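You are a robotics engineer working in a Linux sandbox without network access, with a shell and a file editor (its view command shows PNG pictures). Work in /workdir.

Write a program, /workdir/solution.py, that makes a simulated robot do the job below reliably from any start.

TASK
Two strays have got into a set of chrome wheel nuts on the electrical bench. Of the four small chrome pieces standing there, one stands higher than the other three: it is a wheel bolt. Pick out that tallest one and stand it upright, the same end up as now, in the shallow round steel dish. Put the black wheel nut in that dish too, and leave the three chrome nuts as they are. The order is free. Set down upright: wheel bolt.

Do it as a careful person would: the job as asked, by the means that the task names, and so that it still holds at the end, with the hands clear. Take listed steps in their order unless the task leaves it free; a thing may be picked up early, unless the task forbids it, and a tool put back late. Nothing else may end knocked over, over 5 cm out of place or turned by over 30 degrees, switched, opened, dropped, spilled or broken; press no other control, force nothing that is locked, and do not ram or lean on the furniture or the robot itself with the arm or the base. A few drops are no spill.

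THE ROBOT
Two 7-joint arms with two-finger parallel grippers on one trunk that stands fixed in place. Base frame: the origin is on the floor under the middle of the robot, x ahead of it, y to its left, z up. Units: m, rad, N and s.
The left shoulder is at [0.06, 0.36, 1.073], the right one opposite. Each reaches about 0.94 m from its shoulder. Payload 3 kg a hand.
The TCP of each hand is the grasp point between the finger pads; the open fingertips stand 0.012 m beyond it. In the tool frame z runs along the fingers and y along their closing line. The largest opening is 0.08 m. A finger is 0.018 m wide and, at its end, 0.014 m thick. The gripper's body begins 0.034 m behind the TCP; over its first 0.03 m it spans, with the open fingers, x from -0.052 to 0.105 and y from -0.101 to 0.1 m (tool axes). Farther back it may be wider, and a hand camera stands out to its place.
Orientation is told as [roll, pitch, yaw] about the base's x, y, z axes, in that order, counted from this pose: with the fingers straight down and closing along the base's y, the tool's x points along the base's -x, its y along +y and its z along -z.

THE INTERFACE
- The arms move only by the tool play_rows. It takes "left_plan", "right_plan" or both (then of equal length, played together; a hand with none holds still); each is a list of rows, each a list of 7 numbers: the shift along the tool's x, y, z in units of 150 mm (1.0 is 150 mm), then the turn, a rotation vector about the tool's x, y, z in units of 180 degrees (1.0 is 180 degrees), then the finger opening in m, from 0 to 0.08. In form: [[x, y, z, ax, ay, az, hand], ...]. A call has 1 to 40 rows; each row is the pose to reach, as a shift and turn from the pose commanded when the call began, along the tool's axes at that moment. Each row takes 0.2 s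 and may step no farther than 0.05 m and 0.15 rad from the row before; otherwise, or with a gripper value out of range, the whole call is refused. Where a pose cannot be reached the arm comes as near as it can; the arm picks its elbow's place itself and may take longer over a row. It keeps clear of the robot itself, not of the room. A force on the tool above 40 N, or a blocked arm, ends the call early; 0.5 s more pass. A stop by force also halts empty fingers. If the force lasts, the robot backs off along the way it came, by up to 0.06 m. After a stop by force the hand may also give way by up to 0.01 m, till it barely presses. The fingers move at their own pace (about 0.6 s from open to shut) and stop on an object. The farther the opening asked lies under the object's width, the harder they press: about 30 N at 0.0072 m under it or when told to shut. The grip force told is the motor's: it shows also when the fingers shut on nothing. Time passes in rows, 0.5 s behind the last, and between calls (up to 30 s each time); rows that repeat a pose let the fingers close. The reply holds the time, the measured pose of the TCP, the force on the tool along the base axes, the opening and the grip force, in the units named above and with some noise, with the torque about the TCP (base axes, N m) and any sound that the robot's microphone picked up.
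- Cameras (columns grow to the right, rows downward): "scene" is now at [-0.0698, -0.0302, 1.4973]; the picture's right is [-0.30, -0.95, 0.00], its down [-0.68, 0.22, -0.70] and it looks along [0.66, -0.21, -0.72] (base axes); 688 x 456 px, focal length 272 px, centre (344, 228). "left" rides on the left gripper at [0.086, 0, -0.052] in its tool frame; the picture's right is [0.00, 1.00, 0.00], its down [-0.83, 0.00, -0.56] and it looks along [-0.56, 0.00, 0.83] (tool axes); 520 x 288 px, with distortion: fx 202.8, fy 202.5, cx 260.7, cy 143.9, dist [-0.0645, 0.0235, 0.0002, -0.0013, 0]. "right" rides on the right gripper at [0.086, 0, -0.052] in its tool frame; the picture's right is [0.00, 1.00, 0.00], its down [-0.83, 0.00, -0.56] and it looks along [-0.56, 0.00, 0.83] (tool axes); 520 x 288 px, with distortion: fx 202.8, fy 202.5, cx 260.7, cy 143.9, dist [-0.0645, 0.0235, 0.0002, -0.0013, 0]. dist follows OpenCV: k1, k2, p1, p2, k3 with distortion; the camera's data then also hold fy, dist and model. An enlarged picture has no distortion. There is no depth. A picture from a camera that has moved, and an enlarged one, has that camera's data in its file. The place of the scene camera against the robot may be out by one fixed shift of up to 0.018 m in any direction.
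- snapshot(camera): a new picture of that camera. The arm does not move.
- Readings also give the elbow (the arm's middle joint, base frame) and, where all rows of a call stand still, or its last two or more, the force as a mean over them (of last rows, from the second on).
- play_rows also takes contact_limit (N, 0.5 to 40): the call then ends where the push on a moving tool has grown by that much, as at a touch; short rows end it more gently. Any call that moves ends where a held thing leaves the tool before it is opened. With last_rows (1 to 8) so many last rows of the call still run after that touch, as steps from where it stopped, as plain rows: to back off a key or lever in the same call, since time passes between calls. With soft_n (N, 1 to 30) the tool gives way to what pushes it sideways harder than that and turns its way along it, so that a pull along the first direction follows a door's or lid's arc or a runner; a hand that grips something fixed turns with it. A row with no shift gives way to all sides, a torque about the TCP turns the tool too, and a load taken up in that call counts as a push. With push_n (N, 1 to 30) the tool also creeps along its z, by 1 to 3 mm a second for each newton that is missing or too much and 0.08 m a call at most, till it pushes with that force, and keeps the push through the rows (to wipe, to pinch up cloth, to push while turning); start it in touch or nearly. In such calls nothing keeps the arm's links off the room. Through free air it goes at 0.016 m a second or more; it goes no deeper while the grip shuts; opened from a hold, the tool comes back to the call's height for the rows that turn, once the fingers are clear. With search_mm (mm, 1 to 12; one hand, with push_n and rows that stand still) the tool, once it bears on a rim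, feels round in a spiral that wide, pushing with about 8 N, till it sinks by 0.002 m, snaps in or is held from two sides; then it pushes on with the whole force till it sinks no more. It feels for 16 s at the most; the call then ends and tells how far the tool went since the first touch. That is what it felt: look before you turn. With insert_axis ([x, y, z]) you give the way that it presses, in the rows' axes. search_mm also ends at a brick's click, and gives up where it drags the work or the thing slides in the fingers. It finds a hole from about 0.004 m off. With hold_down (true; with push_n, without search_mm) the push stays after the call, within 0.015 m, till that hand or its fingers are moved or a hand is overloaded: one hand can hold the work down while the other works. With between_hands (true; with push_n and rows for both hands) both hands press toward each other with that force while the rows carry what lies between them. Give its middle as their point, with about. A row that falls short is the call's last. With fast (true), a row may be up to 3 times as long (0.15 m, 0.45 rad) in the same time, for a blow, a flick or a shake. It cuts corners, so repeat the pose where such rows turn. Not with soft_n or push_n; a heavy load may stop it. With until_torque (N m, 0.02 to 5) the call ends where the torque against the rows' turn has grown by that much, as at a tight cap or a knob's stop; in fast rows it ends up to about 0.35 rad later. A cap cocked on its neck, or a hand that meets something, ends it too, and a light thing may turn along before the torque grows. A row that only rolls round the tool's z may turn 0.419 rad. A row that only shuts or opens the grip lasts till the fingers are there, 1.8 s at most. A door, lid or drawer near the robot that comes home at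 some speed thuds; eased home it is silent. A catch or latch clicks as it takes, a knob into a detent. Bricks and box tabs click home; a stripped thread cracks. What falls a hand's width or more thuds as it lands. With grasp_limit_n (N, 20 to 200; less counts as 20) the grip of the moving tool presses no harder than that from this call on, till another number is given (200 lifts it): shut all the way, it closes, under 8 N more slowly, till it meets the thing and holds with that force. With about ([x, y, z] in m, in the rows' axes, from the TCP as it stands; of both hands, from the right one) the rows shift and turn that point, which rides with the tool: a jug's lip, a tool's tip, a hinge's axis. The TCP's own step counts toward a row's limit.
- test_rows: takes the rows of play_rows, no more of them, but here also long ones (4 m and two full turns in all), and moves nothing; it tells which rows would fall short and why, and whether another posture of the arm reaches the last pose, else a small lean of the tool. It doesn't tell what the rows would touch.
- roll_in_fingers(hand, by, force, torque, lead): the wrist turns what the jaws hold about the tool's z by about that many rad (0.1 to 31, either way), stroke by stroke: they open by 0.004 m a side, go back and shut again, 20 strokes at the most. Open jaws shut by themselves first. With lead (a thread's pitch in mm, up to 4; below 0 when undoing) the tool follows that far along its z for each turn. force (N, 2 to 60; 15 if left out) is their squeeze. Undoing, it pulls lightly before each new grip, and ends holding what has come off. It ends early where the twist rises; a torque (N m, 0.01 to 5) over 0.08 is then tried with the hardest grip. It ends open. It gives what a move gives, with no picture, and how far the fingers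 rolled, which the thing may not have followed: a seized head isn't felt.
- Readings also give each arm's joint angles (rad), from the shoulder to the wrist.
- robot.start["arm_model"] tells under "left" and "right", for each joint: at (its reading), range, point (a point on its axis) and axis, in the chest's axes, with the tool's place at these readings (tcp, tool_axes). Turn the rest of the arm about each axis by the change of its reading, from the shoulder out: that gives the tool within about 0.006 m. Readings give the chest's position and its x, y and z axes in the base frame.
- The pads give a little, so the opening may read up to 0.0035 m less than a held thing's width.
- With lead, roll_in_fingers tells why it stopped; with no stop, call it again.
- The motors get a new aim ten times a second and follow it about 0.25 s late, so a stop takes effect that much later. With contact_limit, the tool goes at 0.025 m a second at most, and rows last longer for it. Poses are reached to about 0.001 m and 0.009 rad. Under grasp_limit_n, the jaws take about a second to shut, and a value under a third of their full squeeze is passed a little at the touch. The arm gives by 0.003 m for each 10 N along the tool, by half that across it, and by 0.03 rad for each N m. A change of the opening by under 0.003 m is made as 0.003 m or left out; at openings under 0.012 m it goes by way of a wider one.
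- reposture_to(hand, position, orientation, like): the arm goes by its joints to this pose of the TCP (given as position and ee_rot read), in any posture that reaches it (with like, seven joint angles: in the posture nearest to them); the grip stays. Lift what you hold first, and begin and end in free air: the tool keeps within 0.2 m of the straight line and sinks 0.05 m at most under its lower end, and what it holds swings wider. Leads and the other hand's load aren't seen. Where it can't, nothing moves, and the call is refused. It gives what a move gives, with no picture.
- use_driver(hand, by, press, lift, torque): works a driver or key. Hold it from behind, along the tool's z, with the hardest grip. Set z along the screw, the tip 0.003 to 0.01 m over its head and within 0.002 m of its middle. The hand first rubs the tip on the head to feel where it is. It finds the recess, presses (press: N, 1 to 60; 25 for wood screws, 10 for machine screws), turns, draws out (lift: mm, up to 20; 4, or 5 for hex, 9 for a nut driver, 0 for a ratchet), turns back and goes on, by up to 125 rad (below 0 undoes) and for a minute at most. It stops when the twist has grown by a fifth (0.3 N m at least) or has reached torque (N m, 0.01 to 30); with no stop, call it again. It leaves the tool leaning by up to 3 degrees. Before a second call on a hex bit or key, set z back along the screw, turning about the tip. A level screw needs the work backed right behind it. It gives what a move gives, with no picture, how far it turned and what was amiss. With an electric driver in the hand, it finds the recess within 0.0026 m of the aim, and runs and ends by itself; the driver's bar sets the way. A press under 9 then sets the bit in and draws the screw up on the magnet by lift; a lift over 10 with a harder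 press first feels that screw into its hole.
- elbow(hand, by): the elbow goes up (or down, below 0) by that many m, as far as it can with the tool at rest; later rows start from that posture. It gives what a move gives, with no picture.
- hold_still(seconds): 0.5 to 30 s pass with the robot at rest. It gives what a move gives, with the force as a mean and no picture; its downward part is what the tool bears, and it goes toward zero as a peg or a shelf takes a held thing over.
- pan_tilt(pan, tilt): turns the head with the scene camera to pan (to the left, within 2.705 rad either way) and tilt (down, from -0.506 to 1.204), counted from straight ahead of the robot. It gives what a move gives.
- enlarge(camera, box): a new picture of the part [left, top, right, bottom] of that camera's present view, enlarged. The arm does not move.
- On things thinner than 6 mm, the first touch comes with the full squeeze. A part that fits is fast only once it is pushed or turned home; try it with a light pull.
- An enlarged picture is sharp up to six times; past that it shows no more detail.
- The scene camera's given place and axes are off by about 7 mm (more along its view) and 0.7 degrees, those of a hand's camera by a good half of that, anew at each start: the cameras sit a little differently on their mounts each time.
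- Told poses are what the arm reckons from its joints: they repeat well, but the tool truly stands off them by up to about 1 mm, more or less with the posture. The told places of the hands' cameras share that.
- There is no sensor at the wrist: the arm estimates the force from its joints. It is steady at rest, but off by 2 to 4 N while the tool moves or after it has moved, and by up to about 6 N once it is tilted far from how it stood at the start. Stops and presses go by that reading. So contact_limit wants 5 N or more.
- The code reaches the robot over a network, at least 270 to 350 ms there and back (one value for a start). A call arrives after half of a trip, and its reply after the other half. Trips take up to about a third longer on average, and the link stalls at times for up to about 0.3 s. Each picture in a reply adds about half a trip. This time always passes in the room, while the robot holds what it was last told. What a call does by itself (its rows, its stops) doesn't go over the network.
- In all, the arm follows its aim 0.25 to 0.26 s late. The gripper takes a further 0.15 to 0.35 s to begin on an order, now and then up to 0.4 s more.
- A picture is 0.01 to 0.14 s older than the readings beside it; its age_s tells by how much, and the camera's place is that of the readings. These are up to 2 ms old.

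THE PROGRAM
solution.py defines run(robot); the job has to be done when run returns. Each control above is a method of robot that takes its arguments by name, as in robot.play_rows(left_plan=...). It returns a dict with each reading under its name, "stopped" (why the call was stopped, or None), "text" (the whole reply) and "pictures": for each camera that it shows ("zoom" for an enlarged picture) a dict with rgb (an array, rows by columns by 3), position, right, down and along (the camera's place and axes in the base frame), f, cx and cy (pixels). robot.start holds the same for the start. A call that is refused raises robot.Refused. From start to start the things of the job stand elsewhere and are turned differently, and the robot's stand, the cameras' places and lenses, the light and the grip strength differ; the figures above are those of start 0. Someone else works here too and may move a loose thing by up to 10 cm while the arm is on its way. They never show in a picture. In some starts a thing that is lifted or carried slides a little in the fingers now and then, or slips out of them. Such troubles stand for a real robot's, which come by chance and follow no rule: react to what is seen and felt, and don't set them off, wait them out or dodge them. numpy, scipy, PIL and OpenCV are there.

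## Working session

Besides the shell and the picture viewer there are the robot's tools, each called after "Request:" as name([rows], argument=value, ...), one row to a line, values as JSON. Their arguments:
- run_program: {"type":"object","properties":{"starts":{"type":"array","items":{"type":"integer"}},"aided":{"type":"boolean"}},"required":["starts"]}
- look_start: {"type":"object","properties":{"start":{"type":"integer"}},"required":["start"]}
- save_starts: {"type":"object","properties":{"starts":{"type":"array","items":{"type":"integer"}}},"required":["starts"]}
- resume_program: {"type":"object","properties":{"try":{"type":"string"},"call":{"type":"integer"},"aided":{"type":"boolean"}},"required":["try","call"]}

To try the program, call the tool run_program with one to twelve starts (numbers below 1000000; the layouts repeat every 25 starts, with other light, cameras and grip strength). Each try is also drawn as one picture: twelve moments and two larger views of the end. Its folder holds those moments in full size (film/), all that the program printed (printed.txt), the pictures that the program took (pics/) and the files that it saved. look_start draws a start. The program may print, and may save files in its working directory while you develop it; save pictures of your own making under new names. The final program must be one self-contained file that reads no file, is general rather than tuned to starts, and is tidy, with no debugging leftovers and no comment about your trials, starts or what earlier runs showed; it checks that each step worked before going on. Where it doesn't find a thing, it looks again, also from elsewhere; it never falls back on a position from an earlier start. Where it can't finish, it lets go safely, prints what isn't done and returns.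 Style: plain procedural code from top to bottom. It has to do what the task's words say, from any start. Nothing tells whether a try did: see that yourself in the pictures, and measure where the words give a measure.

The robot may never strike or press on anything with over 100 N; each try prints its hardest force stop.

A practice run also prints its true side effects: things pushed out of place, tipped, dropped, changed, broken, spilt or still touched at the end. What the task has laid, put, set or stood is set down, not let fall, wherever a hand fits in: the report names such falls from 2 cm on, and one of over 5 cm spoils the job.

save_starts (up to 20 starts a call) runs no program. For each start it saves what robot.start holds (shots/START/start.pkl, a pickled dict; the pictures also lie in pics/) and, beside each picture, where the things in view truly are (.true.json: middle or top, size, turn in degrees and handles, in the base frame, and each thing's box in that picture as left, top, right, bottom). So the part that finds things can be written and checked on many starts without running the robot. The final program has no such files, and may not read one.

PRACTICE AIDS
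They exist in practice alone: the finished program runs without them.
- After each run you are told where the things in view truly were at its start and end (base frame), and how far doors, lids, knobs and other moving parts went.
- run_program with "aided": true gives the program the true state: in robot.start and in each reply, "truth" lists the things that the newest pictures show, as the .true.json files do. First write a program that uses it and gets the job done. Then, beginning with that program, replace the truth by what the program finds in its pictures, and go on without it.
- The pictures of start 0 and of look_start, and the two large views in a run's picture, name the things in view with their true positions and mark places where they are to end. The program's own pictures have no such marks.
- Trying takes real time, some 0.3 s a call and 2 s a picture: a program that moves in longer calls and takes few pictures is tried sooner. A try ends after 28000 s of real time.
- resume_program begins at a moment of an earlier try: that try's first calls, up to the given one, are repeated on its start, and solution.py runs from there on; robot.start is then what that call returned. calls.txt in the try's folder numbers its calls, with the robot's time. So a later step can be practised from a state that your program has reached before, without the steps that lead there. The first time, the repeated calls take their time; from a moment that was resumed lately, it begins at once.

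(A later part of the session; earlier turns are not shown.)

```bash
cd /workdir && sed -n 1,480p dev/core.py
```

```text
"""Stand the wheel bolt upright in the steel dish and put the black wheel nut in with it.

The hand cameras survey the bench. Stereo gives the heights of all that stands there, and
outlines matched to the pictures' edges give the dish, the nuts and the taller bolt. Each
piece is then taken where the hand has most room, set down by touch and checked by sight.

A hand pose is (x, y, z, heading, lean): the fingers close along a level line at right
angles to the heading, and lean toward the heading from straight down.
"""
import cv2
import numpy as np
from scipy import ndimage
from scipy.spatial.transform import Rotation

UP = np.array([0.0, 0.0, 1.0])
RISE = np.array([0.0, 0.0, 1.0, 0.0, 0.0])
FINGERS_DOWN = np.diag([-1.0, 1.0, -1.0])
SIDE = {"left": 1, "right": -1}
OPEN = 0.08
REACH = 0.71
APPROACH_MARGIN = 0.011
RELEASE_MARGIN = 0.008
SURVEY_BOX = (60, 0, 460, 222)
MAX_STEPS = 16
MAX_SURVEYS = 4
HEADINGS = np.radians(np.arange(-260, 96, 10))
LEANS = np.radians(np.arange(-55, 46, 5))

BENCH = 0.86
TRAVEL = BENCH + 0.28
DISH_FLOOR = 0.014
PIECE_RADIUS = 0.0115
THREAD_PITCH = 0.002
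BLACK = 0.4
STRAYS = ("nut", "bolt")
MAP_CORNER = np.array([0.45, -0.65, BENCH])
MAP_SHAPE = (140, 260, 56)
MAP_CELL = 0.005

# Solids of revolution: side profile and sharp rings as (radius, height over the foot).
SHAPES = {
    "bolt": dict(
        name="wheel bolt", height=0.048, width=0.012, grip_at=0.038,
        lying_height=0.0083, grip_lying=0.012, sag=0.1,
        profile=[(0.0087, 0), (0.0087, 0.0135), (0.011, 0.016), (0.0058, 0.0235), (0.0058, 0.0473)],
        rings=[(0.0087, 0), (0.011, 0.016), (0.0058, 0.0235), (0.0058, 0.0473)]),
    "nut": dict(
        name="black wheel nut", height=0.03, width=0.021, grip_at=0.025,
        lying_height=0.01, grip_lying=-0.004, sag=0.0,
        profile=[(0.0103, 0), (0.0103, 0.021), (0.0095, 0.021), (0.0075, 0.03)],
        rings=[(0.0103, 0), (0.0075, 0.03), (0.006, 0.03)]),
    "dish": dict(
        height=0.05,
        profile=[(0.05, 0), (0.057, 0.048), (0.06, 0.048), (0.06, 0.05)],
        rings=[(0.06, 0.049), (0.056, 0.05), (0.048, DISH_FLOOR)]),
}

readings = {}
cameras = {}


# ---------------------------------------------------------------- geometry

def unit(vectors):
    return vectors / np.maximum(np.linalg.norm(vectors, axis=-1, keepdims=True), 1e-9)


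def grid(*axes):
    return np.stack(np.meshgrid(*axes, indexing="ij"), -1).reshape(-1, len(axes))


def level(angles):
    """Level unit vectors at these angles from straight ahead."""
    return np.stack([np.cos(angles), np.sin(angles), np.zeros_like(angles)], -1)


def apart(a, b):
    """Distance between two places as seen from above."""
    return np.linalg.norm(a[..., :2] - b[..., :2], axis=-1)


def segment_distance(points, a, b):
    share = np.clip((points - a) @ (b - a) / ((b - a) @ (b - a)), 0, 1)
    return np.linalg.norm(points - a - share[..., None] * (b - a), axis=-1)


def tool_axes(poses):
    angles = np.stack([-poses[..., 4], poses[..., 3]], -1)
    return Rotation.from_euler("yz", angles).as_matrix() @ FINGERS_DOWN


def standing(axis):
    return abs(axis[2]) > 0.5


def rest_height(kind, axis):
    """Height of a thing's middle over what it rests on."""
    return SHAPES[kind]["height"] / 2 if standing(axis) else SHAPES[kind]["lying_height"]


# ---------------------------------------------------------------- the arms

def shoulder(hand):
    return np.array([0.06, 0.36 * SIDE[hand], 1.073])


def wrist(hand, poses):
    """Centre of the wrist, and the direction in which it is set off from the tool's axis."""
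    along = tool_axes(poses)[..., 2]
    back = poses[..., :3] - 0.207 * along
    inward = shoulder(hand) - back
    offset = unit(inward - (inward * along).sum(-1, keepdims=True) * along)
    return back + 0.088 * offset, offset


def stretch(hand, poses):
    return np.linalg.norm(wrist(hand, poses)[0] - shoulder(hand), axis=-1)


def twist(hand, poses):
    """Angle of the last joint, signed alike for both arms."""
    outward = poses[..., :3] - shoulder(hand)
    rough = poses[..., 3] - np.arctan2(outward[..., 1], outward[..., 0])
    offset = np.einsum("...ij,...i->...j", tool_axes(poses), wrist(hand, poses)[1])
    exact = np.arctan2(offset[..., 1], offset[..., 0])
    return SIDE[hand] * (rough + (exact - rough + np.pi) % (2 * np.pi) - np.pi)


def within_reach(hand, pose):
    """The pose, drawn in toward the shoulder as far as the arm needs."""
    pose = np.array(pose, float)
    while stretch(hand, pose) > REACH + 0.004:
        pose[:2] += 0.002 * unit((shoulder(hand) - pose[:3])[:2])
    return pose


def measured(hand):
    """Position and axes of the tool by the last readings."""
    turn = Rotation.from_euler("xyz", readings[hand + "_ee_rot"]).as_matrix()
    return np.array(readings[hand + "_position"], float), turn @ FINGERS_DOWN


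def pose_now(hand):
    position, axes = measured(hand)
    heading = SIDE[hand] * np.arctan2(-axes[0, 1], axes[1, 1])
    heading = SIDE[hand] * ((heading + 4.6) % (2 * np.pi) - 4.6)
    return np.r_[position, heading, np.arctan2(axes[:, 2] @ level(heading), -axes[2, 2])]


def rows_to(hand, poses, gap):
    position, axes = measured(hand)
    turns = Rotation.from_matrix(axes.T @ tool_axes(poses)).as_rotvec()
    return np.c_[(poses[:, :3] - position) @ axes / 0.15, turns / np.pi, np.full(len(poses), gap)].tolist()


def line(start, end, step):
    """Poses on the way from one pose to another, at most a step and a small turn apart."""
    way = end - start
    count = int(max(np.linalg.norm(way[:3]) / step, np.linalg.norm(way[3:]) / 0.12)) + 1
    return np.linspace(start, end, count + 1)[1:]


def is_at(hand, pose):
    miss = pose - pose_now(hand)
    return np.linalg.norm(miss[:3]) < 0.006 and np.linalg.norm(miss[3:]) < 0.04


def follow(robot, hand, poses, gap, **limits):
    """Go through these poses. True if the hand got to the last one without a stop."""
    while len(poses):
        count = min(40, np.sum(np.cumsum(np.linalg.norm(np.diff(poses[:, 3:], axis=0), axis=1)) < 2.7) + 1)
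        try:
            readings.update(robot.play_rows(**{hand + "_plan": rows_to(hand, poses[:count], gap)}, **limits))
        except robot.Refused:
            return False
        if readings["stopped"] or not is_at(hand, poses[count - 1]):
            return False
        poses = poses[count:]
    return True


def move(robot, hand, pose, gap, step=0.035, **limits):
    return follow(robot, hand, line(pose_now(hand), pose, step), gap, **limits)


def opening(hand):
    return float(np.clip(readings[hand + "_finger_gap"], 0, OPEN))


def set_fingers(robot, hand, gap):
    """Open or shut the fingers and tell the opening that they came to."""
    readings.update(robot.play_rows(**{hand + "_plan": [[0, 0, 0, 0, 0, 0, gap]] * 2}))
    return opening(hand)


def high(hand, x, y, heading=None, lean=-0.6):
    """A pose at the height of travel; unless told otherwise, with the camera looking straight down."""
    return within_reach(hand, [x, y, TRAVEL, -np.pi * SIDE[hand] if heading is None else heading, lean])


def travel(robot, hand, pose):
    """Lift the empty hand straight out of the clutter and swing it to a high pose, elbow up."""
    start, gap = pose_now(hand), opening(hand)
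    if start[2] < TRAVEL - 0.1:
        move(robot, hand, within_reach(hand, start + 0.07 * RISE), gap, step=0.015)
    if start[2] < TRAVEL - 0.02:
        move(robot, hand, high(hand, *start[:2], *start[3:]), gap)
    outward = pose[:3] - shoulder(hand)
    bend = np.interp(stretch(hand, pose), [0.42, 0.6, 0.72], [2.4, 1.6, 0.7])
    joints = [-SIDE[hand] * np.arctan2(outward[1], outward[0]), 1.5 - 0.75 * bend, 0, bend, 0, 0.8, twist(hand, pose)]
    orientation = Rotation.from_matrix(tool_axes(pose) @ FINGERS_DOWN).as_euler("xyz")
    try:
        readings.update(robot.reposture_to(hand=hand, position=pose[:3].tolist(), orientation=orientation.tolist(),
                                           like=[float(angle) for angle in joints]))
    except robot.Refused:
        pass
    return move(robot, hand, pose, OPEN)


def park(robot, hand):
    rest = high(hand, 0.6, 0.52 * SIDE[hand], lean=-0.4) + 0.04 * RISE
    if not is_at(hand, rest):
        travel(robot, hand, rest)


def bring(robot, hand, pose):
    """Bring one hand over the bench, with the other out of its way."""
    park(robot, "left" if hand == "right" else "right")
    return travel(robot, hand, pose)


def finger_points(gap):
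    """Points on the two fingers, in tool axes."""
    x, share, z = grid([-0.0105, 0, 0.0105], [0, 1], np.linspace(0.012, -0.036, 13)).T
    finger = np.c_[x, gap / 2 + share * np.interp(-z, [0.006, 0.026], [0.015, 0.026]), z]
    return finger, finger * [1, -1, 1]


def body_points():
    """Points on the gripper's body, the block on its back and its camera, in tool axes."""
    camera = [(0.09, -0.047), (0.11, -0.065), (0.092, -0.084), (0.074, -0.066), (0.05, -0.082)]
    return np.vstack([
        grid([-0.018, 0.018], np.linspace(-0.102, 0.102, 27), [-0.035]),
        grid([-0.026, 0.026], np.linspace(-0.102, 0.102, 15), [-0.07, -0.11]),
        grid(np.linspace(-0.053, -0.029, 9), [-0.016, 0, 0.016], [-0.044]),
        grid([-0.053], [-0.016, 0.016], [-0.056, -0.069, -0.082]),
        [(x, y, z) for x, z in camera for y in (-0.016, 0, 0.016)]])


# ---------------------------------------------------------------- pictures

def project(view, points):
    seen = (points - view["eye"]) @ view["axes"].T
    return seen[..., :2] / np.maximum(seen[..., 2:], 1e-3) * view["f"] + view["centre"] - 0.5


def as_view(shot):
    return dict(rgb=shot["rgb"], grey=shot["rgb"].astype("f4").mean(2), edges={}, f=shot["f"],
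                eye=np.array(shot["position"]), axes=np.array([shot["right"], shot["down"], shot["along"]]),
                centre=np.array([shot["cx"], shot["cy"]]), clear=np.ones(shot["rgb"].shape[:2], "f4"))


def picture(robot, hand, box):
    """An undistorted picture from a hand's camera, with the fingers masked out."""
    view = as_view(robot.enlarge(camera=hand, box=[int(edge) for edge in box])["pictures"]["zoom"])
    position, axes = measured(hand)
    view["eye"] += axes @ cameras[hand]["shift"]
    for finger in finger_points(readings[hand + "_finger_gap"] - 0.002):
        corners = project(view, position + (finger * [1.1, 1, 1]) @ axes.T)
        cv2.fillConvexPoly(view["clear"], cv2.convexHull(corners.astype("i4")), 0)
    return view


def close_up(robot, hand, point, radius):
    """A picture enlarged to show this far round a point."""
    camera = cameras[hand]
    position, axes = measured(hand)
    local = (point - position) @ axes
    size = np.array(camera["rgb"].shape[1::-1])
    zoom = np.clip(size[1] * np.linalg.norm(local - camera["eye"]) / (2 * radius * camera["f"]), 1, 6)
    corner = np.clip(project(camera, local) - size / zoom / 2, 0, size - size / zoom)
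    return picture(robot, hand, np.r_[corner, corner + size / zoom])


def edge_map(view, sigma):
    """Doubled edge direction, weighted by how clear the edge is, and the mask of what is in sight."""
    sigma = 2 ** (round(2 * np.log2(max(sigma, 1.0))) / 2)
    if sigma not in view["edges"]:
        image = cv2.GaussianBlur(view["rgb"].astype("f4"), (0, 0), sigma)
        gx, gy = cv2.Sobel(image, -1, 1, 0), cv2.Sobel(image, -1, 0, 1)
        xx, yy, xy = (gx * gx).sum(2), (gy * gy).sum(2), (gx * gy).sum(2)
        energy = xx + yy
        grain = 6 * np.percentile(energy, 30) + 150 / sigma ** 2
        weight = view["clear"] / (energy / 2 + cv2.GaussianBlur(energy, (0, 0), 2.5 * sigma) / 2 + grain)
        view["edges"][sigma] = np.dstack([(xx - yy) * weight, 2 * xy * weight, view["clear"]]).astype("f4")
    return view["edges"][sigma]


def sample(image, pixels):
    return cv2.remap(image, pixels.astype("f4"), None, cv2.INTER_LINEAR)


def match(view, points, tangents, shifts, blur):
    """For each shift of an outline: how well edges run along it, and the share of it in sight."""
    steps = project(view, points + 1e-4 * tangents) - project(view, points)
    angle = 2 * np.arctan2(steps[:, 1], steps[:, 0])
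    depth = np.mean((points - view["eye"]) @ view["axes"][2])
    edges = sample(edge_map(view, blur * view["f"] / depth), project(view, points + shifts[:, None]))
    return -(edges[..., 0] @ np.cos(angle) + edges[..., 1] @ np.sin(angle)) / len(points), edges[..., 2].mean(1)


def calibrate(robot, hand):
    """Find where the camera truly sits on the hand from where it sees the open fingers."""
    view = as_view(robot.enlarge(camera=hand, box=[130, 150, 390, 288])["pictures"]["zoom"])
    position, axes = measured(hand)
    pad_edges = np.array([
        [(8.6, 2, 10.5), (8.6, 12.5, 10.5)], [(8.6, 8.8, 9.5), (8.6, 8.9, -3.5)],
        [(8.6, 1, -4.5), (8.6, 7.9, -4.5)], [(7.6, 7.8, -4.5), (-7.6, 7.8, -4.5)],
        [(-8.6, 1, -4.5), (-8.6, 6.8, -4.5)], [(8.6, 13.5, 9.5), (8.6, 13.7, -3.5)]]) / 1000
    pad_edges += [0.0015, readings[hand + "_finger_gap"] / 2, -0.0008]
    ends = position + np.vstack([pad_edges, pad_edges * [1, -1, 1]]) @ axes.T
    points = np.linspace(ends[:, 0], ends[:, 1], 8).reshape(-1, 3)
    tangents = np.tile(unit(ends[:, 1] - ends[:, 0]), (8, 1))
    shift = np.zeros(3)
    for span, count, blur in [(0.015, 31, 0.0006), (0.0015, 13, 0.0002)]:
        shifts = shift + grid(*[np.linspace(-span, span, count)] * 3)
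        scores = match(view, points, tangents, -shifts @ axes.T, blur)[0]
        shift = shifts[scores.argmax()]
    if scores.max() > 0.5:
        cameras[hand].update(shift=shift, calibrated=True)


# ---------------------------------------------------------------- finding things

def outline(kind, middle, axis, eye):
    """Points and tangents of the rings and sides of a thing that can be seen from the eye."""
    shape = SHAPES[kind]
    profile = np.array(shape["profile"])
    foot = middle - axis * shape["height"] / 2
    sight = eye - foot
    near = unit(sight - (sight @ axis) * axis)
    side = np.cross(axis, near)
    points, tangents = [], []
    for radius, height in shape["rings"]:
        angle = np.linspace(0, 2 * np.pi, min(int(radius * 4200), 72), endpoint=False)[:, None]
        points.append(foot + height * axis + radius * (np.cos(angle) * near + np.sin(angle) * side))
        tangents.append(np.cos(angle) * side - np.sin(angle) * near)
    for (r0, z0), (r1, z1) in zip(profile[:-1], profile[1:]):
        if z1 - z0 < 0.003:
            continue
        grazing = (r0 + (r1 - r0) / (z1 - z0) * (sight @ axis - z0)) / max(sight @ near, 1e-6)
        share = np.linspace(0.1, 0.9, min(int((z1 - z0) / 0.0015), 16))[:, None]
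        for sign in (1, -1) if abs(grazing) < 1 else ():
            out = grazing * near + sign * np.sqrt(1 - grazing ** 2) * side
            points.append(foot + (z0 + share * (z1 - z0)) * axis + (r0 + share * (r1 - r0)) * out)
            tangents.append(np.tile(unit((z1 - z0) * axis + (r1 - r0) * out), (len(share), 1)))
    points, tangents = np.vstack(points), np.vstack(tangents)
    lengths = np.linspace(0.002, 0.13 if kind == "dish" else 0.05, 25)[:, None]
    rays = points[:, None] + unit(eye - points)[:, None] * lengths - foot
    height = rays @ axis
    radius = np.linalg.norm(rays - height[..., None] * axis, axis=2)
    wall = np.interp(height, profile[:, 1], profile[:, 0], left=-1, right=-1)
    within = (radius[:, :1] < wall[:, :1] - 0.001) & (kind == "dish")
    hidden = (np.where(within, radius > wall, radius < wall - 0.0005) & (wall > 0)).any(1)
    return points[~hidden], tangents[~hidden]


def thread_match(view, centre, axis, shifts):
    """For each shift of the bolt: how purely its shank shows the thread's stripes; and how far the view can tell."""
    sight = view["eye"] - centre
    near = unit(sight - (sight @ axis) * axis)
    weight = np.interp(THREAD_PITCH * view["f"] * (sight @ near) / (sight @ sight), [2.5, 4], [0, 0.4])
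    if not weight:
        return 0.0, 0.0
    across, along = grid(np.linspace(-0.8, 0.8, 4), np.arange(41) * THREAD_PITCH / 4 + 0.001).T[..., None]
    points = centre + along * axis + 0.006 * (np.sqrt(1 - across ** 2) * near + across * np.cross(axis, near))
    steps = np.diff(sample(view["grey"], project(view, points + shifts[:, None])).reshape(len(shifts), 4, 41))
    power = np.abs(steps @ 1j ** np.arange(40)) ** 2 / 20
    return (power / ((steps ** 2).sum(2) + 80)).mean(1), weight


def fit(views, kind, spot, axes, span, blur, slack=0):
    """The best match of a shape resting within span of a spot, its axis along one of these.

    Slack lets each view be out by so many steps, for views from both hands and from afar.
    """
    steps = np.linspace(-span, span, 2 * round(span / blur / 1.2) + 1)
    shifts = grid(steps, steps, [0.0])
    best = dict(kind=kind, spot=spot, axis=axes[0], score=0.0)
    for axis in axes:
        total, seen = np.zeros(len(shifts)), np.zeros(len(shifts))
        centre = spot + rest_height(kind, axis) * UP
        for view in views:
            agreement, share = match(view, *outline(kind, centre, axis, view["eye"]), shifts, blur)
            if kind == "bolt":
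                stripes, weight = thread_match(view, centre, axis, shifts)
                agreement += weight * (stripes - agreement)
            loose = ndimage.maximum_filter(agreement.reshape(len(steps), -1), 2 * slack + 1).ravel()
            total += 0.8 * loose + 0.2 * agreement
            seen += share
        scores = total / np.maximum(seen, 2.0 if slack else 0.6 * len(views))
        if scores.max() > best["score"]:
            best.update(spot=spot + shifts[scores.argmax()], axis=axis, score=scores.max())
    return best


def middle(thing):
    return thing["spot"] + rest_height(thing["kind"], thing["axis"]) * UP


def core_of(piece):
    """Ends of the line round which a piece is a rod of PIECE_RADIUS."""
    half = piece["axis"] * (SHAPES[piece["kind"]]["height"] / 2 - 0.008)
    return middle(piece) - half, middle(piece) + half


def lying_axes(kind, angles):
    return list(unit(level(angles) - SHAPES[kind]["sag"] * UP))


def refine(views, thing, span):
    """A thing's place again, more exactly, from close pictures."""
    for reach, blur, swing, slack in [(span, 0.0012, 0.4, 1), (0.004, 0.0006, 0.1, 2)]:
        axes = [thing["axis"]]
        if not standing(thing["axis"]):
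            angle = np.arctan2(thing["axis"][1], thing["axis"][0])
            axes = lying_axes(thing["kind"], angle + np.linspace(-swing, swing, 7))
        thing = fit(views, thing["kind"], thing["spot"], axes, reach, blur, slack * (len(views) > 1))
    return thing


def in_sight(views, point):
    return [view for view in views if sample(view["clear"], project(view, point[None, None]))[0, 0] > 0.5]


def shade(views, thing):
    """How bright a piece is against the surface round it, in red, green and blue."""
    inside = middle(thing) + grid(*[np.linspace(-0.007, 0.007, 5)] * 3)
    around = thing["spot"] + 0.03 * level(np.linspace(0, 2 * np.pi, 40))
    ratios = []
    for view in in_sight(views, middle(thing)):
        piece, surface = (sample(view["rgb"], project(view, points[None]))[0] for points in (inside, around))
        ratios.append(piece.mean(0) / np.maximum(np.percentile(surface, 60, axis=0), 1))
    return np.median(ratios or [np.ones(3)], axis=0)


def right_colour(views, piece):
    """The nut must be black, the bolt a bright grey."""
    ratios = shade(views, piece)
    if piece["kind"] == "nut":
        return ratios.mean() < BLACK
    return ratios.mean() > BLACK and np.ptp(ratios) < 0.33 * ratios.mean()


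def attitudes(kind, tumbled):
    """The directions that a piece's axis may have: upright, or any in which it can come to rest."""
    if not tumbled:
        return [UP]
    return [UP] + lying_axes(kind, np.radians(np.arange(0, 360, 15))) + ([-UP] if kind == "nut" else [])


def candidates(views, kind, seeds, tumbled, blur, slack=0):
    """Likely places of a stray near the seeds, best first."""
    found = []
    for seed in seeds:
        piece = fit(in_sight(views, seed + 0.02 * UP), kind, seed, attitudes(kind, tumbled), 0.014, blur, slack)
        if piece["score"] > 0.25 and right_colour(views, piece):
            found.append(piece)
    found.sort(key=lambda piece: -piece["score"])
    return [piece for rank, piece in enumerate(found)
            if all(apart(piece["spot"], better["spot"]) > 0.015 for better in found[:rank])]


def identify(views, kind, seeds, tumbled):
    """The stray of this kind near the seeds, from close pictures; None if it is not there.

    A standing chrome piece is the bolt only if the bolt's tall outline fits it better than a nut's low one.
    """
    for piece in candidates(views, kind, seeds, tumbled, 0.0012)[:3]:
        piece = refine(views, piece, 0.004)
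```

```bash
cd /workdir && sed -n 481,1000p dev/core.py
```

```text
        rival = kind == "bolt" and standing(piece["axis"]) and refine(views, dict(piece, kind="nut"), 0.006)["score"]
        if piece["score"] > max(0.46, rival):
            return piece
    return None


def look_round(robot, point, radius):
    """Three enlarged pictures of a place, from its left, its right and the front."""
    hand = "left" if point[1] > 0 else "right"
    views = []
    for dx, dy in [(-0.05, 0.12), (-0.16, 0.0), (-0.05, -0.12)]:
        pose = high(hand, point[0] + dx, point[1] + SIDE[hand] * dy)
        if views:
            move(robot, hand, pose, OPEN)
        else:
            bring(robot, hand, pose)
        views.append(close_up(robot, hand, point + 0.02 * UP, radius))
    return views


def confirm(robot, guesses, tumbled):
    """Look closely at the likeliest places in turn, till the stray is at one."""
    for guess in guesses[:4]:
        piece = identify(look_round(robot, guess["spot"], 0.055), guess["kind"], [guess["spot"]], tumbled)
        if piece:
            return piece
    return None


def search_near(robot, scene, kind, point):
    """Find a stray on the bench round the place where it was last."""
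    point = np.r_[point[:2], BENCH]
    views = look_round(robot, point, 0.14)
    seeds = point + grid(*[np.arange(-5, 6) * 0.026] * 2, [0])
    seeds = seeds[(apart(seeds, point) < 0.14) & (apart(seeds, scene["dish"]["spot"]) > 0.05) & (seeds[:, 0] > scene["front"])]
    return confirm(robot, candidates(views, kind, seeds, True, 0.0012), True)


def inspect_dish(robot, dish):
    """Look into the dish. Returns where it is now, or None, and the strays in it."""
    views = look_round(robot, dish["spot"], 0.085)
    dish = refine(views, dish, 0.03)
    if dish["score"] < 0.4:
        return None, {}
    seeds = dish["spot"] + grid([-0.026, 0, 0.026], [-0.026, 0, 0.026], [DISH_FLOOR])
    found = [identify(views, kind, seeds, True) for kind in STRAYS]
    return dish, {piece["kind"]: piece for piece in found if piece and apart(piece["spot"], dish["spot"]) < 0.045}


def stereo(view, others):
    """Points of the room at the view's edges, each on the level plane where the other views agree with it."""
    def detail(shot):
        image = np.log(shot["grey"] + 30)
        return cv2.GaussianBlur(image, (0, 0), 0.9) - cv2.GaussianBlur(image, (0, 0), 3)

    def pooled(image):
        return cv2.GaussianBlur(image, (0, 0), 2.2)

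    def lens(shot):
        x, y = shot["centre"] - 0.5
        return np.array([[shot["f"], 0, x], [0, shot["f"], y], [0, 0, 1]]) @ shot["axes"]

    own, to_ray = detail(view), np.linalg.inv(lens(view))
    energy = pooled(own * own)
    energy += np.percentile(energy, 25)
    nearness = np.arange(0.7, 6.4, 0.035)
    agreement = np.zeros((len(others), len(nearness)) + own.shape, "f4")
    for layers, other in zip(agreement, others):
        image = detail(other)
        for layer, near in zip(layers, nearness):
            plane = lens(other) @ (np.eye(3) - near * np.outer(view["eye"] - other["eye"], UP)) @ to_ray
            warped = cv2.warpPerspective(image, plane, own.shape[::-1], flags=cv2.INTER_LINEAR | cv2.WARP_INVERSE_MAP)
            layer[:] = 2 * pooled(own * warped) / (energy + pooled(warped * warped))
    mean = agreement.mean(0)
    best, choice = mean.max(0), mean.argmax(0)
    rival = np.where(np.abs(np.arange(len(nearness))[:, None, None] - choice) > 7, mean, -1).max(0)
    weakest = np.take_along_axis(agreement.min(0), choice[None], 0)[0]
    slope = cv2.Sobel(own, -1, 1, 0) ** 2 + cv2.Sobel(own, -1, 0, 1) ** 2
    sure = ndimage.binary_opening((best > 0.6) & (best > rival + 0.1), np.ones((2, 2))) & (weakest > 0.5)
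    rows, columns = np.nonzero(sure & (slope > 0.8 * cv2.GaussianBlur(slope, (0, 0), 3)) & (view["clear"] > 0))
    rays = np.c_[columns, rows, np.ones(len(rows))] @ to_ray.T
    return view["eye"] - rays / (nearness[choice[rows, columns]] * rays[:, 2])[:, None]


def height_map(clouds):
    """Height over the bench of each map cell, from the points that several clouds or many neighbours bear out."""
    spans = [(start, start + count * MAP_CELL) for start, count in zip(MAP_CORNER - MAP_CELL / 2, MAP_SHAPE)]
    counts = np.array([np.histogramdd(cloud, MAP_SHAPE, spans)[0] for cloud in clouds], "f4")
    near = 27 * ndimage.uniform_filter(counts, (1, 3, 3, 3))
    solid = counts.any(0) & ((np.minimum(near, 5).sum(0) > 8.5) | (near.sum(0) > 35))
    heights = (solid * np.arange(MAP_SHAPE[2])).max(2) * MAP_CELL
    broad = ndimage.uniform_filter((heights > 0.014).astype(float), 5) > 0.35
    return heights * (heights > np.where(broad, 0.014, 0.024))


def survey(robot, count):
    """Look over the whole bench, each time from somewhat other places. None if there is no dish."""
    views, clouds = [], []
    aside = 0.02 * level(2.4 * count)[:2] * (count > 0)
    for hand, side in SIDE.items():
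        for x, y in np.array([(0.8, 0.32), (0.8, 0.1), (0.63, 0.1), (0.63, 0.32)]) + aside:
            bring(robot, hand, high(hand, x, side * (y + 0.04)))
            if not cameras[hand]["calibrated"]:
                calibrate(robot, hand)
            group = [picture(robot, hand, SURVEY_BOX)]
            for pose in high(hand, x, side * y), high(hand, x - 0.04, side * y):
                move(robot, hand, pose, OPEN)
                group.append(picture(robot, hand, SURVEY_BOX))
            views.append(group.pop(1))
            clouds.append(stereo(views[-1], group))
    points = np.vstack(clouds)
    on_bench = points[np.abs(points[:, 2] - BENCH) < 0.008]
    if len(on_bench) < 100:
        return None
    front = np.percentile(on_bench[:, 0], 1)
    spots = (MAP_CORNER + MAP_CELL * grid(*map(range, MAP_SHAPE[:2]), [0])).reshape(MAP_SHAPE[:2] + (3,))
    heights = height_map(clouds) * (spots[..., 0] > front + 0.005)

    rim = ndimage.maximum_filter(np.abs(heights - SHAPES["dish"]["height"]) < 0.011, 27)
    seeds = spots[::12, ::12][rim[::12, ::12]]
    dishes = [fit(in_sight(views, seed), "dish", seed, [UP], 0.032, 0.0025, 1) for seed in seeds]
    if not dishes:
        return None
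    dish, strays = inspect_dish(robot, max(dishes, key=lambda dish: dish["score"]))
    if dish is None:
        return None
    heights[apart(spots, dish["spot"]) < np.where(heights < 0.063, 0.072, 0.058)] = 0

    tops = ndimage.maximum_filter(heights, 5)
    for kind in [kind for kind in STRAYS if kind not in strays]:
        for tumbled in (False, True):
            small = (tops > (0.014 if tumbled else 0.6 * SHAPES[kind]["height"])) & (tops < 0.063)
            guesses = candidates(views, kind, spots[::4, ::4][small[::4, ::4]], tumbled, 0.0015, 1)
            piece = confirm(robot, guesses, count > 0 or tumbled)
            if piece:
                strays[kind] = piece
                away = segment_distance(spots + (middle(piece)[2] - BENCH) * UP, *core_of(piece))
                heights[(away < 0.024) & (heights < 2 * rest_height(kind, piece["axis"]) + 0.015)] = 0
                break
    solid = (np.arange(MAP_SHAPE[2]) * MAP_CELL < heights[..., None] + 0.001) & (heights[..., None] > 0)
    field = (ndimage.distance_transform_edt(~solid) - ndimage.distance_transform_edt(solid)) * MAP_CELL
    return dict(field=field - np.sign(field) * MAP_CELL / 2, front=front, dish=dish, strays=strays, failed=[], turned=None)


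# ---------------------------------------------------------------- planning

def distance(scene, points, kind, within=False):
    """Distance of points from the clutter, the stray of the other kind and the dish; negative inside these.

    The dish is hollow for what comes down within its rim, and solid for all else.
    """
    cells = np.moveaxis((points - MAP_CORNER) / MAP_CELL, -1, 0)
    room = ndimage.map_coordinates(scene["field"], cells, order=1, mode="nearest")
    radius, above = apart(points, scene["dish"]["spot"]), points[..., 2] - BENCH - SHAPES["dish"]["height"]
    beside = np.where(within, 0.056 + 0.2 * np.minimum(above, 0) - radius, radius - 0.06)
    room = np.minimum(room, np.where((beside > 0) & (above > 0), np.hypot(beside, above), np.maximum(beside, above)))
    for other in scene["strays"].values():
        if other["kind"] != kind:
            room = np.minimum(room, segment_distance(points, *core_of(other)) - PIECE_RADIUS)
    return room


def clearance(scene, hand, poses, kind, gap, hold=None, slide=0.0):
    """The least room round the hand, its wrist and what it holds, were that to slide down a little."""
    axes = tool_axes(poses)
    within = apart(poses, scene["dish"]["spot"])[:, None] < 0.056

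    def placed(points):
        return poses[:, None, :3] + points @ axes.transpose(0, 2, 1)

    centre, offset = wrist(hand, poses)
    across = 0.05 * np.cross(axes[..., 2], offset)
    links = np.stack([centre - across, centre + across, centre - 0.088 * offset, poses[:, :3] - 0.15 * axes[..., 2]], 1)
    room = distance(scene, placed(np.vstack(finger_points(gap))), kind, within).min(1)
    for points, radius in [(placed(body_points()), 0.0), (links, 0.055)]:
        room = np.minimum(room, np.minimum(distance(scene, points, kind), points[..., 2] - BENCH).min(1) - radius)
    if hold:
        core = hold["middle"] + np.linspace(-1, 1, 5)[:, None] * hold["axis"] * (SHAPES[kind]["height"] / 2 - 0.008)
        room = np.minimum(room, distance(scene, placed(core) - slide * UP, kind, within).min(1) - PIECE_RADIUS)
    return room


def pose_costs(scene, hand, poses, kind, gap, least, hold=None):
    """Low for roomy and easy poses, infinite for those out of reach or with less than the least room."""
    reach = np.maximum(stretch(hand, poses), stretch(hand, poses + 0.07 * RISE))
    turn = twist(hand, poses)
    costs = np.full(len(poses), np.inf)
    fair = (reach < REACH) & (turn > -3.55) & (turn < 1.95)
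    if fair.any():
        room = clearance(scene, hand, poses[fair], kind, gap, hold)
        effort = 0.1 * np.exp((reach - REACH) / 0.01) + 0.01 * np.abs(turn + 3) + 0.1 * (poses[:, 4] + 0.3) ** 2
        costs[fair] = np.where(room > least, np.exp(-room / 0.006) + effort[fair], np.inf)
    return costs


def grip_width(kind, endwise):
    return SHAPES[kind]["height" if endwise else "width"]


def grasp_poses(hand, piece, lean, endwise=False):
    """Poses that take a standing piece by its upper part, or a lying one across its axis or end to end."""
    shape = SHAPES[piece["kind"]]
    if standing(piece["axis"]):
        point, headings = piece["spot"] + shape["grip_at"] * UP, SIDE[hand] * HEADINGS
    else:
        point = piece["spot"] + piece["axis"] * [1, 1, 0] * (0 if endwise else shape["grip_lying"])
        point[2] += 0.001 + 0.012 * np.cos(lean) + 0.009 * abs(np.sin(lean))
        headings = np.arctan2(piece["axis"][1], piece["axis"][0]) + np.pi * (np.arange(-3, 3) + endwise / 2)
        headings = headings[np.abs(SIDE[hand] * headings - HEADINGS.mean()) < 3.1]
    return np.array([np.r_[point, heading, lean] for heading in headings])


def hold_of(piece, pose, endwise):
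    """How a piece sits in the hand, in tool axes, once it is gripped at this pose."""
    axes = tool_axes(pose)
    return dict(kind=piece["kind"], middle=(middle(piece) - pose[:3]) @ axes, axis=piece["axis"] @ axes,
                width=grip_width(piece["kind"], endwise))


def place_poses(hand, hold, lean, spots):
    """For each spot and heading, the pose that sets the held piece down there; and the piece's axis."""
    poses = np.c_[np.zeros((len(HEADINGS), 3)), SIDE[hand] * HEADINGS, np.full(len(HEADINGS), lean)]
    offsets, axes = tool_axes(poses) @ hold["middle"], tool_axes(poses) @ hold["axis"]
    poses = np.tile(poses, (len(spots), 1, 1))
    poses[..., :3] = spots[:, None] + rest_height(hold["kind"], axes[0]) * UP - offsets
    return poses.reshape(-1, 5), np.tile(axes, (len(spots), 1))


def dish_spots(scene, piece):
    """Spots on the dish's floor, with their costs. The nut's spot should leave a good one for the bolt."""
    spots = scene["dish"]["spot"] + grid(*[np.linspace(-0.024, 0.024, 9)] * 2, [DISH_FLOOR])
    spots = spots[apart(spots, scene["dish"]["spot"]) < 0.0256]
    costs = 4 * apart(spots, scene["dish"]["spot"])
    if piece["kind"] == "nut" and not in_place(scene, "bolt"):
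        bolt = scene["strays"].get("bolt")
        if bolt is None or not standing(bolt["axis"]):
            bolt = dict(kind="bolt", spot=bench_spots(scene, piece)[0][0], axis=UP)
        plans = plans_for(dict(scene, strays={}), bolt, "dish", 0.001)
        later = np.min([np.full(len(spots), 2.0)] + [plan["spot_costs"] for plan in plans], axis=0)
        costs += (later + np.exp((0.026 - apart(spots[:, None], spots)) / 0.005)).min(1)
    return spots, costs


def bench_spots(scene, piece):
    """Free spots on the bench, well in from its edge and near the piece and the dish, with their costs."""
    spots = grid(scene["front"] + np.arange(0.05, 0.2, 0.02), np.arange(-0.4, 0.41, 0.02), [BENCH])
    spots = spots[apart(spots, scene["dish"]["spot"]) > 0.09]
    free = np.minimum(distance(scene, spots + 0.01 * UP, piece["kind"]), spots[:, 0] - scene["front"])
    costs = 3 * np.exp(-free / 0.025) + 2 * (spots[:, 0] - scene["front"])
    costs += 0.7 * apart(spots, piece["spot"]) + 0.7 * apart(spots, scene["dish"]["spot"])
    best = np.argsort(costs)[:40:2]
    return spots[best], costs[best]


def picks_for(scene, piece, least):
    """For each hand and lean, the best ways to take a piece, as (cost, hand, pose, endwise)."""
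    picks, upright = [], standing(piece["axis"])
    for hand in SIDE:
        for lean, endwise in grid(LEANS, [0] if upright else [0, 1]):
            poses = grasp_poses(hand, piece, lean, endwise)
            gap = grip_width(piece["kind"], endwise) + APPROACH_MARGIN
            costs = pose_costs(scene, hand, poses, piece["kind"], gap, least) + 0.3 * endwise
            for failed in scene["failed"]:
                costs += np.linalg.norm((poses - failed) * [50, 50, 50, 2, 3], axis=1) < 1
            for index in np.argsort(costs)[:1 if upright else 2]:
                if np.isfinite(costs[index]):
                    picks.append((costs[index], hand, poses[index], endwise))
    return picks


def plans_for(scene, piece, aim, least):
    """Ways to move a piece: into the "dish", or onto the bench to "stand" it up or "turn" it to the robot."""
    spots, spot_costs = (dish_spots if aim == "dish" else bench_spots)(scene, piece)
    lying = not standing(piece["axis"])
    plans = []
    for pick_cost, hand, pick, endwise in picks_for(scene, piece, least):
        hold = hold_of(piece, pick, endwise)
        lean = np.arctan2(-hold["axis"][0], -hold["axis"][2]) if aim == "stand" else pick[4]
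        if abs(lean) > 1 or (aim == "stand" and endwise):
            continue
        places, axes = place_poses(hand, hold, lean, spots)
        swing = np.abs(places[:, 3] - pick[3])
        effort = pick_cost + np.repeat(spot_costs, len(HEADINGS)) + 0.03 * swing
        allowed = (swing < 2.9) & ((axes[:, 0] < -0.93) | (aim != "turn" or not lying))
        # The rim can keep a leaning hand from bringing a lying nut right down to the floor.
        for short in (0.0, 0.01) if aim == "dish" and lying else (0.0,):
            poses, gap = places + short * RISE, hold["width"] + RELEASE_MARGIN
            costs = np.where(allowed, effort + 40 * short, np.inf)
            costs[allowed] += pose_costs(scene, hand, poses[allowed], piece["kind"], gap, -0.003, hold)
            if np.isfinite(costs).any():
                plans.append(dict(cost=costs.min(), spot_costs=costs.reshape(len(spots), -1).min(1), aim=aim, hand=hand,
                                  pick=pick, endwise=endwise, place=poses[costs.argmin()], short=short))
    return sorted(plans, key=lambda plan: plan["cost"])


def choose_plan(robot, scene, piece):
    """Bring a hand over the piece with a plan that its arm can follow; None if there is none.

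    A lying bolt is stood up on the bench first. Where there is no direct way, a piece is moved to a free spot.
    """
    direct = "stand" if piece["kind"] == "bolt" and not standing(piece["axis"]) else "dish"
    for least in (0.001, -0.004):
        for aim in [direct] if scene["turned"] == piece["kind"] else [direct, "turn"]:
            for plan in plans_for(scene, piece, aim, least)[:4]:
                hand, pick, place = plan["hand"], plan["pick"], plan["place"]
                if not bring(robot, hand, high(hand, *pick[:2], *pick[3:])):
                    continue
                lifted = np.linspace(pick, place, 8) + 0.05 * RISE
                rows = rows_to(hand, np.vstack([pick + 0.07 * RISE, pick, lifted, place]), OPEN)
                if "fall short" not in robot.test_rows(**{hand + "_plan": rows})["text"]:
                    return plan
    return None


def clear_heights(scene, hand, poses, kind, gap, hold=None):
    """The poses, each raised till there is room to spare round the hand and what it holds."""
    poses = poses.copy()
    for _ in range(50):
        tight = (clearance(scene, hand, poses, kind, gap, hold, slide=0.012) < 0.01) & (poses[:, 2] < TRAVEL)
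        if not tight.any():
            break
        poses[tight, 2] += 0.005
    return poses


def route(scene, hand, hold, start, end):
    """Poses from a grip to over the end pose, above bare bench where that can be, and clear of all on the way."""
    corners = grid(np.arange(scene["front"] + 0.04, max(start[0], end[0]) + 0.05, 0.02), np.linspace(start[1], end[1], 9))
    options = []
    for corner in [(start[:2] + end[:2]) / 2, *corners]:
        legs = apart(start, corner), apart(corner, end)
        via = np.r_[corner, (start + (end - start) * legs[0] / max(sum(legs), 1e-6))[2:]]
        poses = np.vstack([start, line(start, via, 0.015), line(via, end, 0.015)]) + 0.03 * RISE
        cells = ((poses[:, :2] - MAP_CORNER[:2]) / MAP_CELL).T
        bare = np.minimum(ndimage.map_coordinates(scene["field"][..., 2], cells, order=1), poses[:, 0] - scene["front"])
        risk = sum(legs) * np.mean(1 + 10 * np.exp(-bare / 0.02))
        options.append((risk + (stretch(hand, poses).max() > REACH + 0.004), poses))
    poses = clear_heights(scene, hand, min(options, key=lambda option: option[0])[1], hold["kind"], hold["width"], hold)
    steps = np.abs(np.arange(len(poses)) - np.arange(len(poses))[:, None])
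    poses[:, 2] = (poses[:, 2] - 0.015 * np.maximum(steps - 1, 0)).max(1)
    poses = np.array([within_reach(hand, pose) for pose in poses])
    return np.vstack([line(start, poses[0], 0.015), poses[1:]])


# ---------------------------------------------------------------- handling

def holding(hand):
    return opening(hand) > 0.007


def pick_up(robot, scene, piece, plan):
    """Close in on a piece by sight and grip it. Returns the pose of the grip and the hold, or None."""
    hand, pick, endwise = plan["hand"], plan["pick"], plan["endwise"]
    width = grip_width(piece["kind"], endwise)
    hover = clear_heights(scene, hand, pick[None] + 0.06 * RISE, piece["kind"], OPEN)[0]
    if not move(robot, hand, within_reach(hand, hover), OPEN, step=0.025):
        return None
    view = close_up(robot, hand, middle(piece), 0.045)
    seen = refine([view], piece, 0.014)
    if seen["score"] < 0.48:
        return None
    # The flatter the view, the less it tells of how far away the piece is.
    ahead = unit(middle(seen) - view["eye"]) * [1, 1, 0]
    seen["spot"] = seen["spot"] + ahead * (ahead @ ahead) * ((piece["spot"] - seen["spot"]) @ ahead)
    options = grasp_poses(hand, seen, pick[4], endwise)
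    pick = options[np.abs(options[:, 3] - pick[3]).argmin()]
    gap = width + APPROACH_MARGIN
    move(robot, hand, within_reach(hand, np.r_[pick[:2], hover[2], pick[3:]]), gap)
    for _ in range(2):
        if not is_at(hand, pick):
            move(robot, hand, pick, gap, step=0.004, contact_limit=10)
    if np.linalg.norm((pose_now(hand) - pick)[:3]) > 0.004:
        return None
    between = refine([close_up(robot, hand, middle(seen), 0.04)], seen, 0.02)
    if between["score"] > 0.65 and apart(between["spot"], seen["spot"]) > 0.005:
        return None
    if abs(set_fingers(robot, hand, 0.0) - width + 0.001) > 0.004:
        set_fingers(robot, hand, gap)
        return None
    return pick, hold_of(seen, pick, endwise)


def carry(robot, scene, hand, hold, end):
    """Bring the held piece over a pose. False if it slipped out or the arm was stopped."""
    return follow(robot, hand, route(scene, hand, hold, pose_now(hand), end), 0.0) and holding(hand)


def lower(robot, hand, place, past):
    """Lower the held piece till it touches, at most this far past the pose. False if it is lost or blocked.

    A piece that has slid down in the fingers touches early; an early touch counts once it repeats.
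    """
    move(robot, hand, place + 0.012 * RISE, 0.0, step=0.004, contact_limit=7)
    touch = np.inf
    for _ in range(4):
        if holding(hand):
            move(robot, hand, place - past * RISE, 0.0, step=0.001, contact_limit=5)
        earlier, touch = touch, pose_now(hand)[2] - place[2]
        if not holding(hand) or touch < 0.003 or abs(touch - earlier) < 0.002:
            break
        move(robot, hand, pose_now(hand) + 0.004 * RISE, 0.0)
    return holding(hand) and touch < 0.025


def transfer(robot, scene, piece, plan):
    """Move a piece as planned. True if it was set down there; else it is left, put back or was lost."""
    hand, place = plan["hand"], plan["place"].copy()
    grip = pick_up(robot, scene, piece, plan)
    if grip is None:
        scene["failed"].append(plan["pick"])
        return False
    pick, hold = grip
    fine = carry(robot, scene, hand, hold, place)
    if fine and plan["aim"] == "dish":
        dish = refine([close_up(robot, hand, middle(scene["dish"]), 0.1)], scene["dish"], 0.02)
        place[:3] += dish["spot"] - scene["dish"]["spot"]
        fine = dish["score"] > 0.35 and move(robot, hand, np.r_[place[:2], pose_now(hand)[2], place[3:]], 0.0)
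    fine = fine and lower(robot, hand, place, 0.0 if plan["short"] else 0.004)
    if not fine and holding(hand):
        scene["failed"].append(plan["pick"])
        if carry(robot, scene, hand, hold, pick):
            lower(robot, hand, pick, 0.004)
        elif holding(hand):
            lower(robot, hand, np.r_[pose_now(hand)[:2], pick[2], pose_now(hand)[3:]], 0.004)
    for _ in range(3):
        if set_fingers(robot, hand, hold["width"] + RELEASE_MARGIN) > hold["width"] + RELEASE_MARGIN - 0.002:
            break
    return fine


def in_dish(scene, kind):
    piece = scene["strays"].get(kind)
    return piece is not None and apart(piece["spot"], scene["dish"]["spot"]) < 0.045


def in_place(scene, kind):
    return in_dish(scene, kind) and (kind == "nut" or standing(scene["strays"][kind]["axis"]))


def look_again(robot, scene, kind, point):
    """See what came of handling a piece that was last at this point. False if the bench needs a new survey."""
    expected = {other for other in STRAYS if other != kind and in_dish(scene, other)}
    dish, contents = scene["dish"], {}
    if apart(point, dish["spot"]) < 0.15:
        dish, contents = inspect_dish(robot, dish)
        if dish is None or not expected <= set(contents):
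            return False
    scene["dish"] = dish
    scene["strays"].update(contents)
    scene["strays"][kind] = contents.get(kind) or search_near(robot, scene, kind, point)
    return scene["strays"][kind] is not None


def run(robot):
    readings.update(robot.start)
    for hand in SIDE:
        position, axes = measured(hand)
        camera = as_view(robot.start["pictures"][hand])
        cameras[hand] = dict(camera, eye=(camera["eye"] - position) @ axes, axes=camera["axes"] @ axes,
                             shift=np.zeros(3), calibrated=False)

    scene, surveys, set_down, undone = None, 0, set(), list(STRAYS)
    for steps_left in range(MAX_STEPS, -1, -1):
        while scene is None and surveys < MAX_SURVEYS:
            scene = survey(robot, surveys)
            surveys += 1
        if scene is None:
            break
        undone = [kind for kind in STRAYS if not (in_place(scene, kind) and kind in set_down)]
        if not undone or not steps_left:
            break

        for kind in undone:
            plan = kind in scene["strays"] and choose_plan(robot, scene, scene["strays"][kind])
            if plan or in_place(scene, kind):
                break
        if plan:
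            moved = transfer(robot, scene, scene["strays"][kind], plan)
            set_down = set_down | {kind} if moved and plan["aim"] == "dish" else set_down - {kind}
            scene["turned"] = kind if moved and plan["aim"] == "turn" else None
            if not look_again(robot, scene, kind, pose_now(plan["hand"])[:3]):
                scene = None
        elif in_place(scene, kind):
            print(f"The {SHAPES[kind]['name']} fell into the dish, where no hand fits in to set it down again.")
            set_down.add(kind)
        else:
            scene = None

    for hand in SIDE:
        park(robot, hand)
    for kind in undone:
        print(f"Not done: the {SHAPES[kind]['name']} was not seen set down in the dish as asked.")
```

```bash
cd /workdir && sed -i 's/^MAX_STEPS = 16/MAX_STEPS = 24/' dev/core.py && cp dev/core.py solution.py && python -c "import ast;ast.parse(open('solution.py').read())" && grep -n "truth\|open(" solution.py
```

```text
(no output)
```

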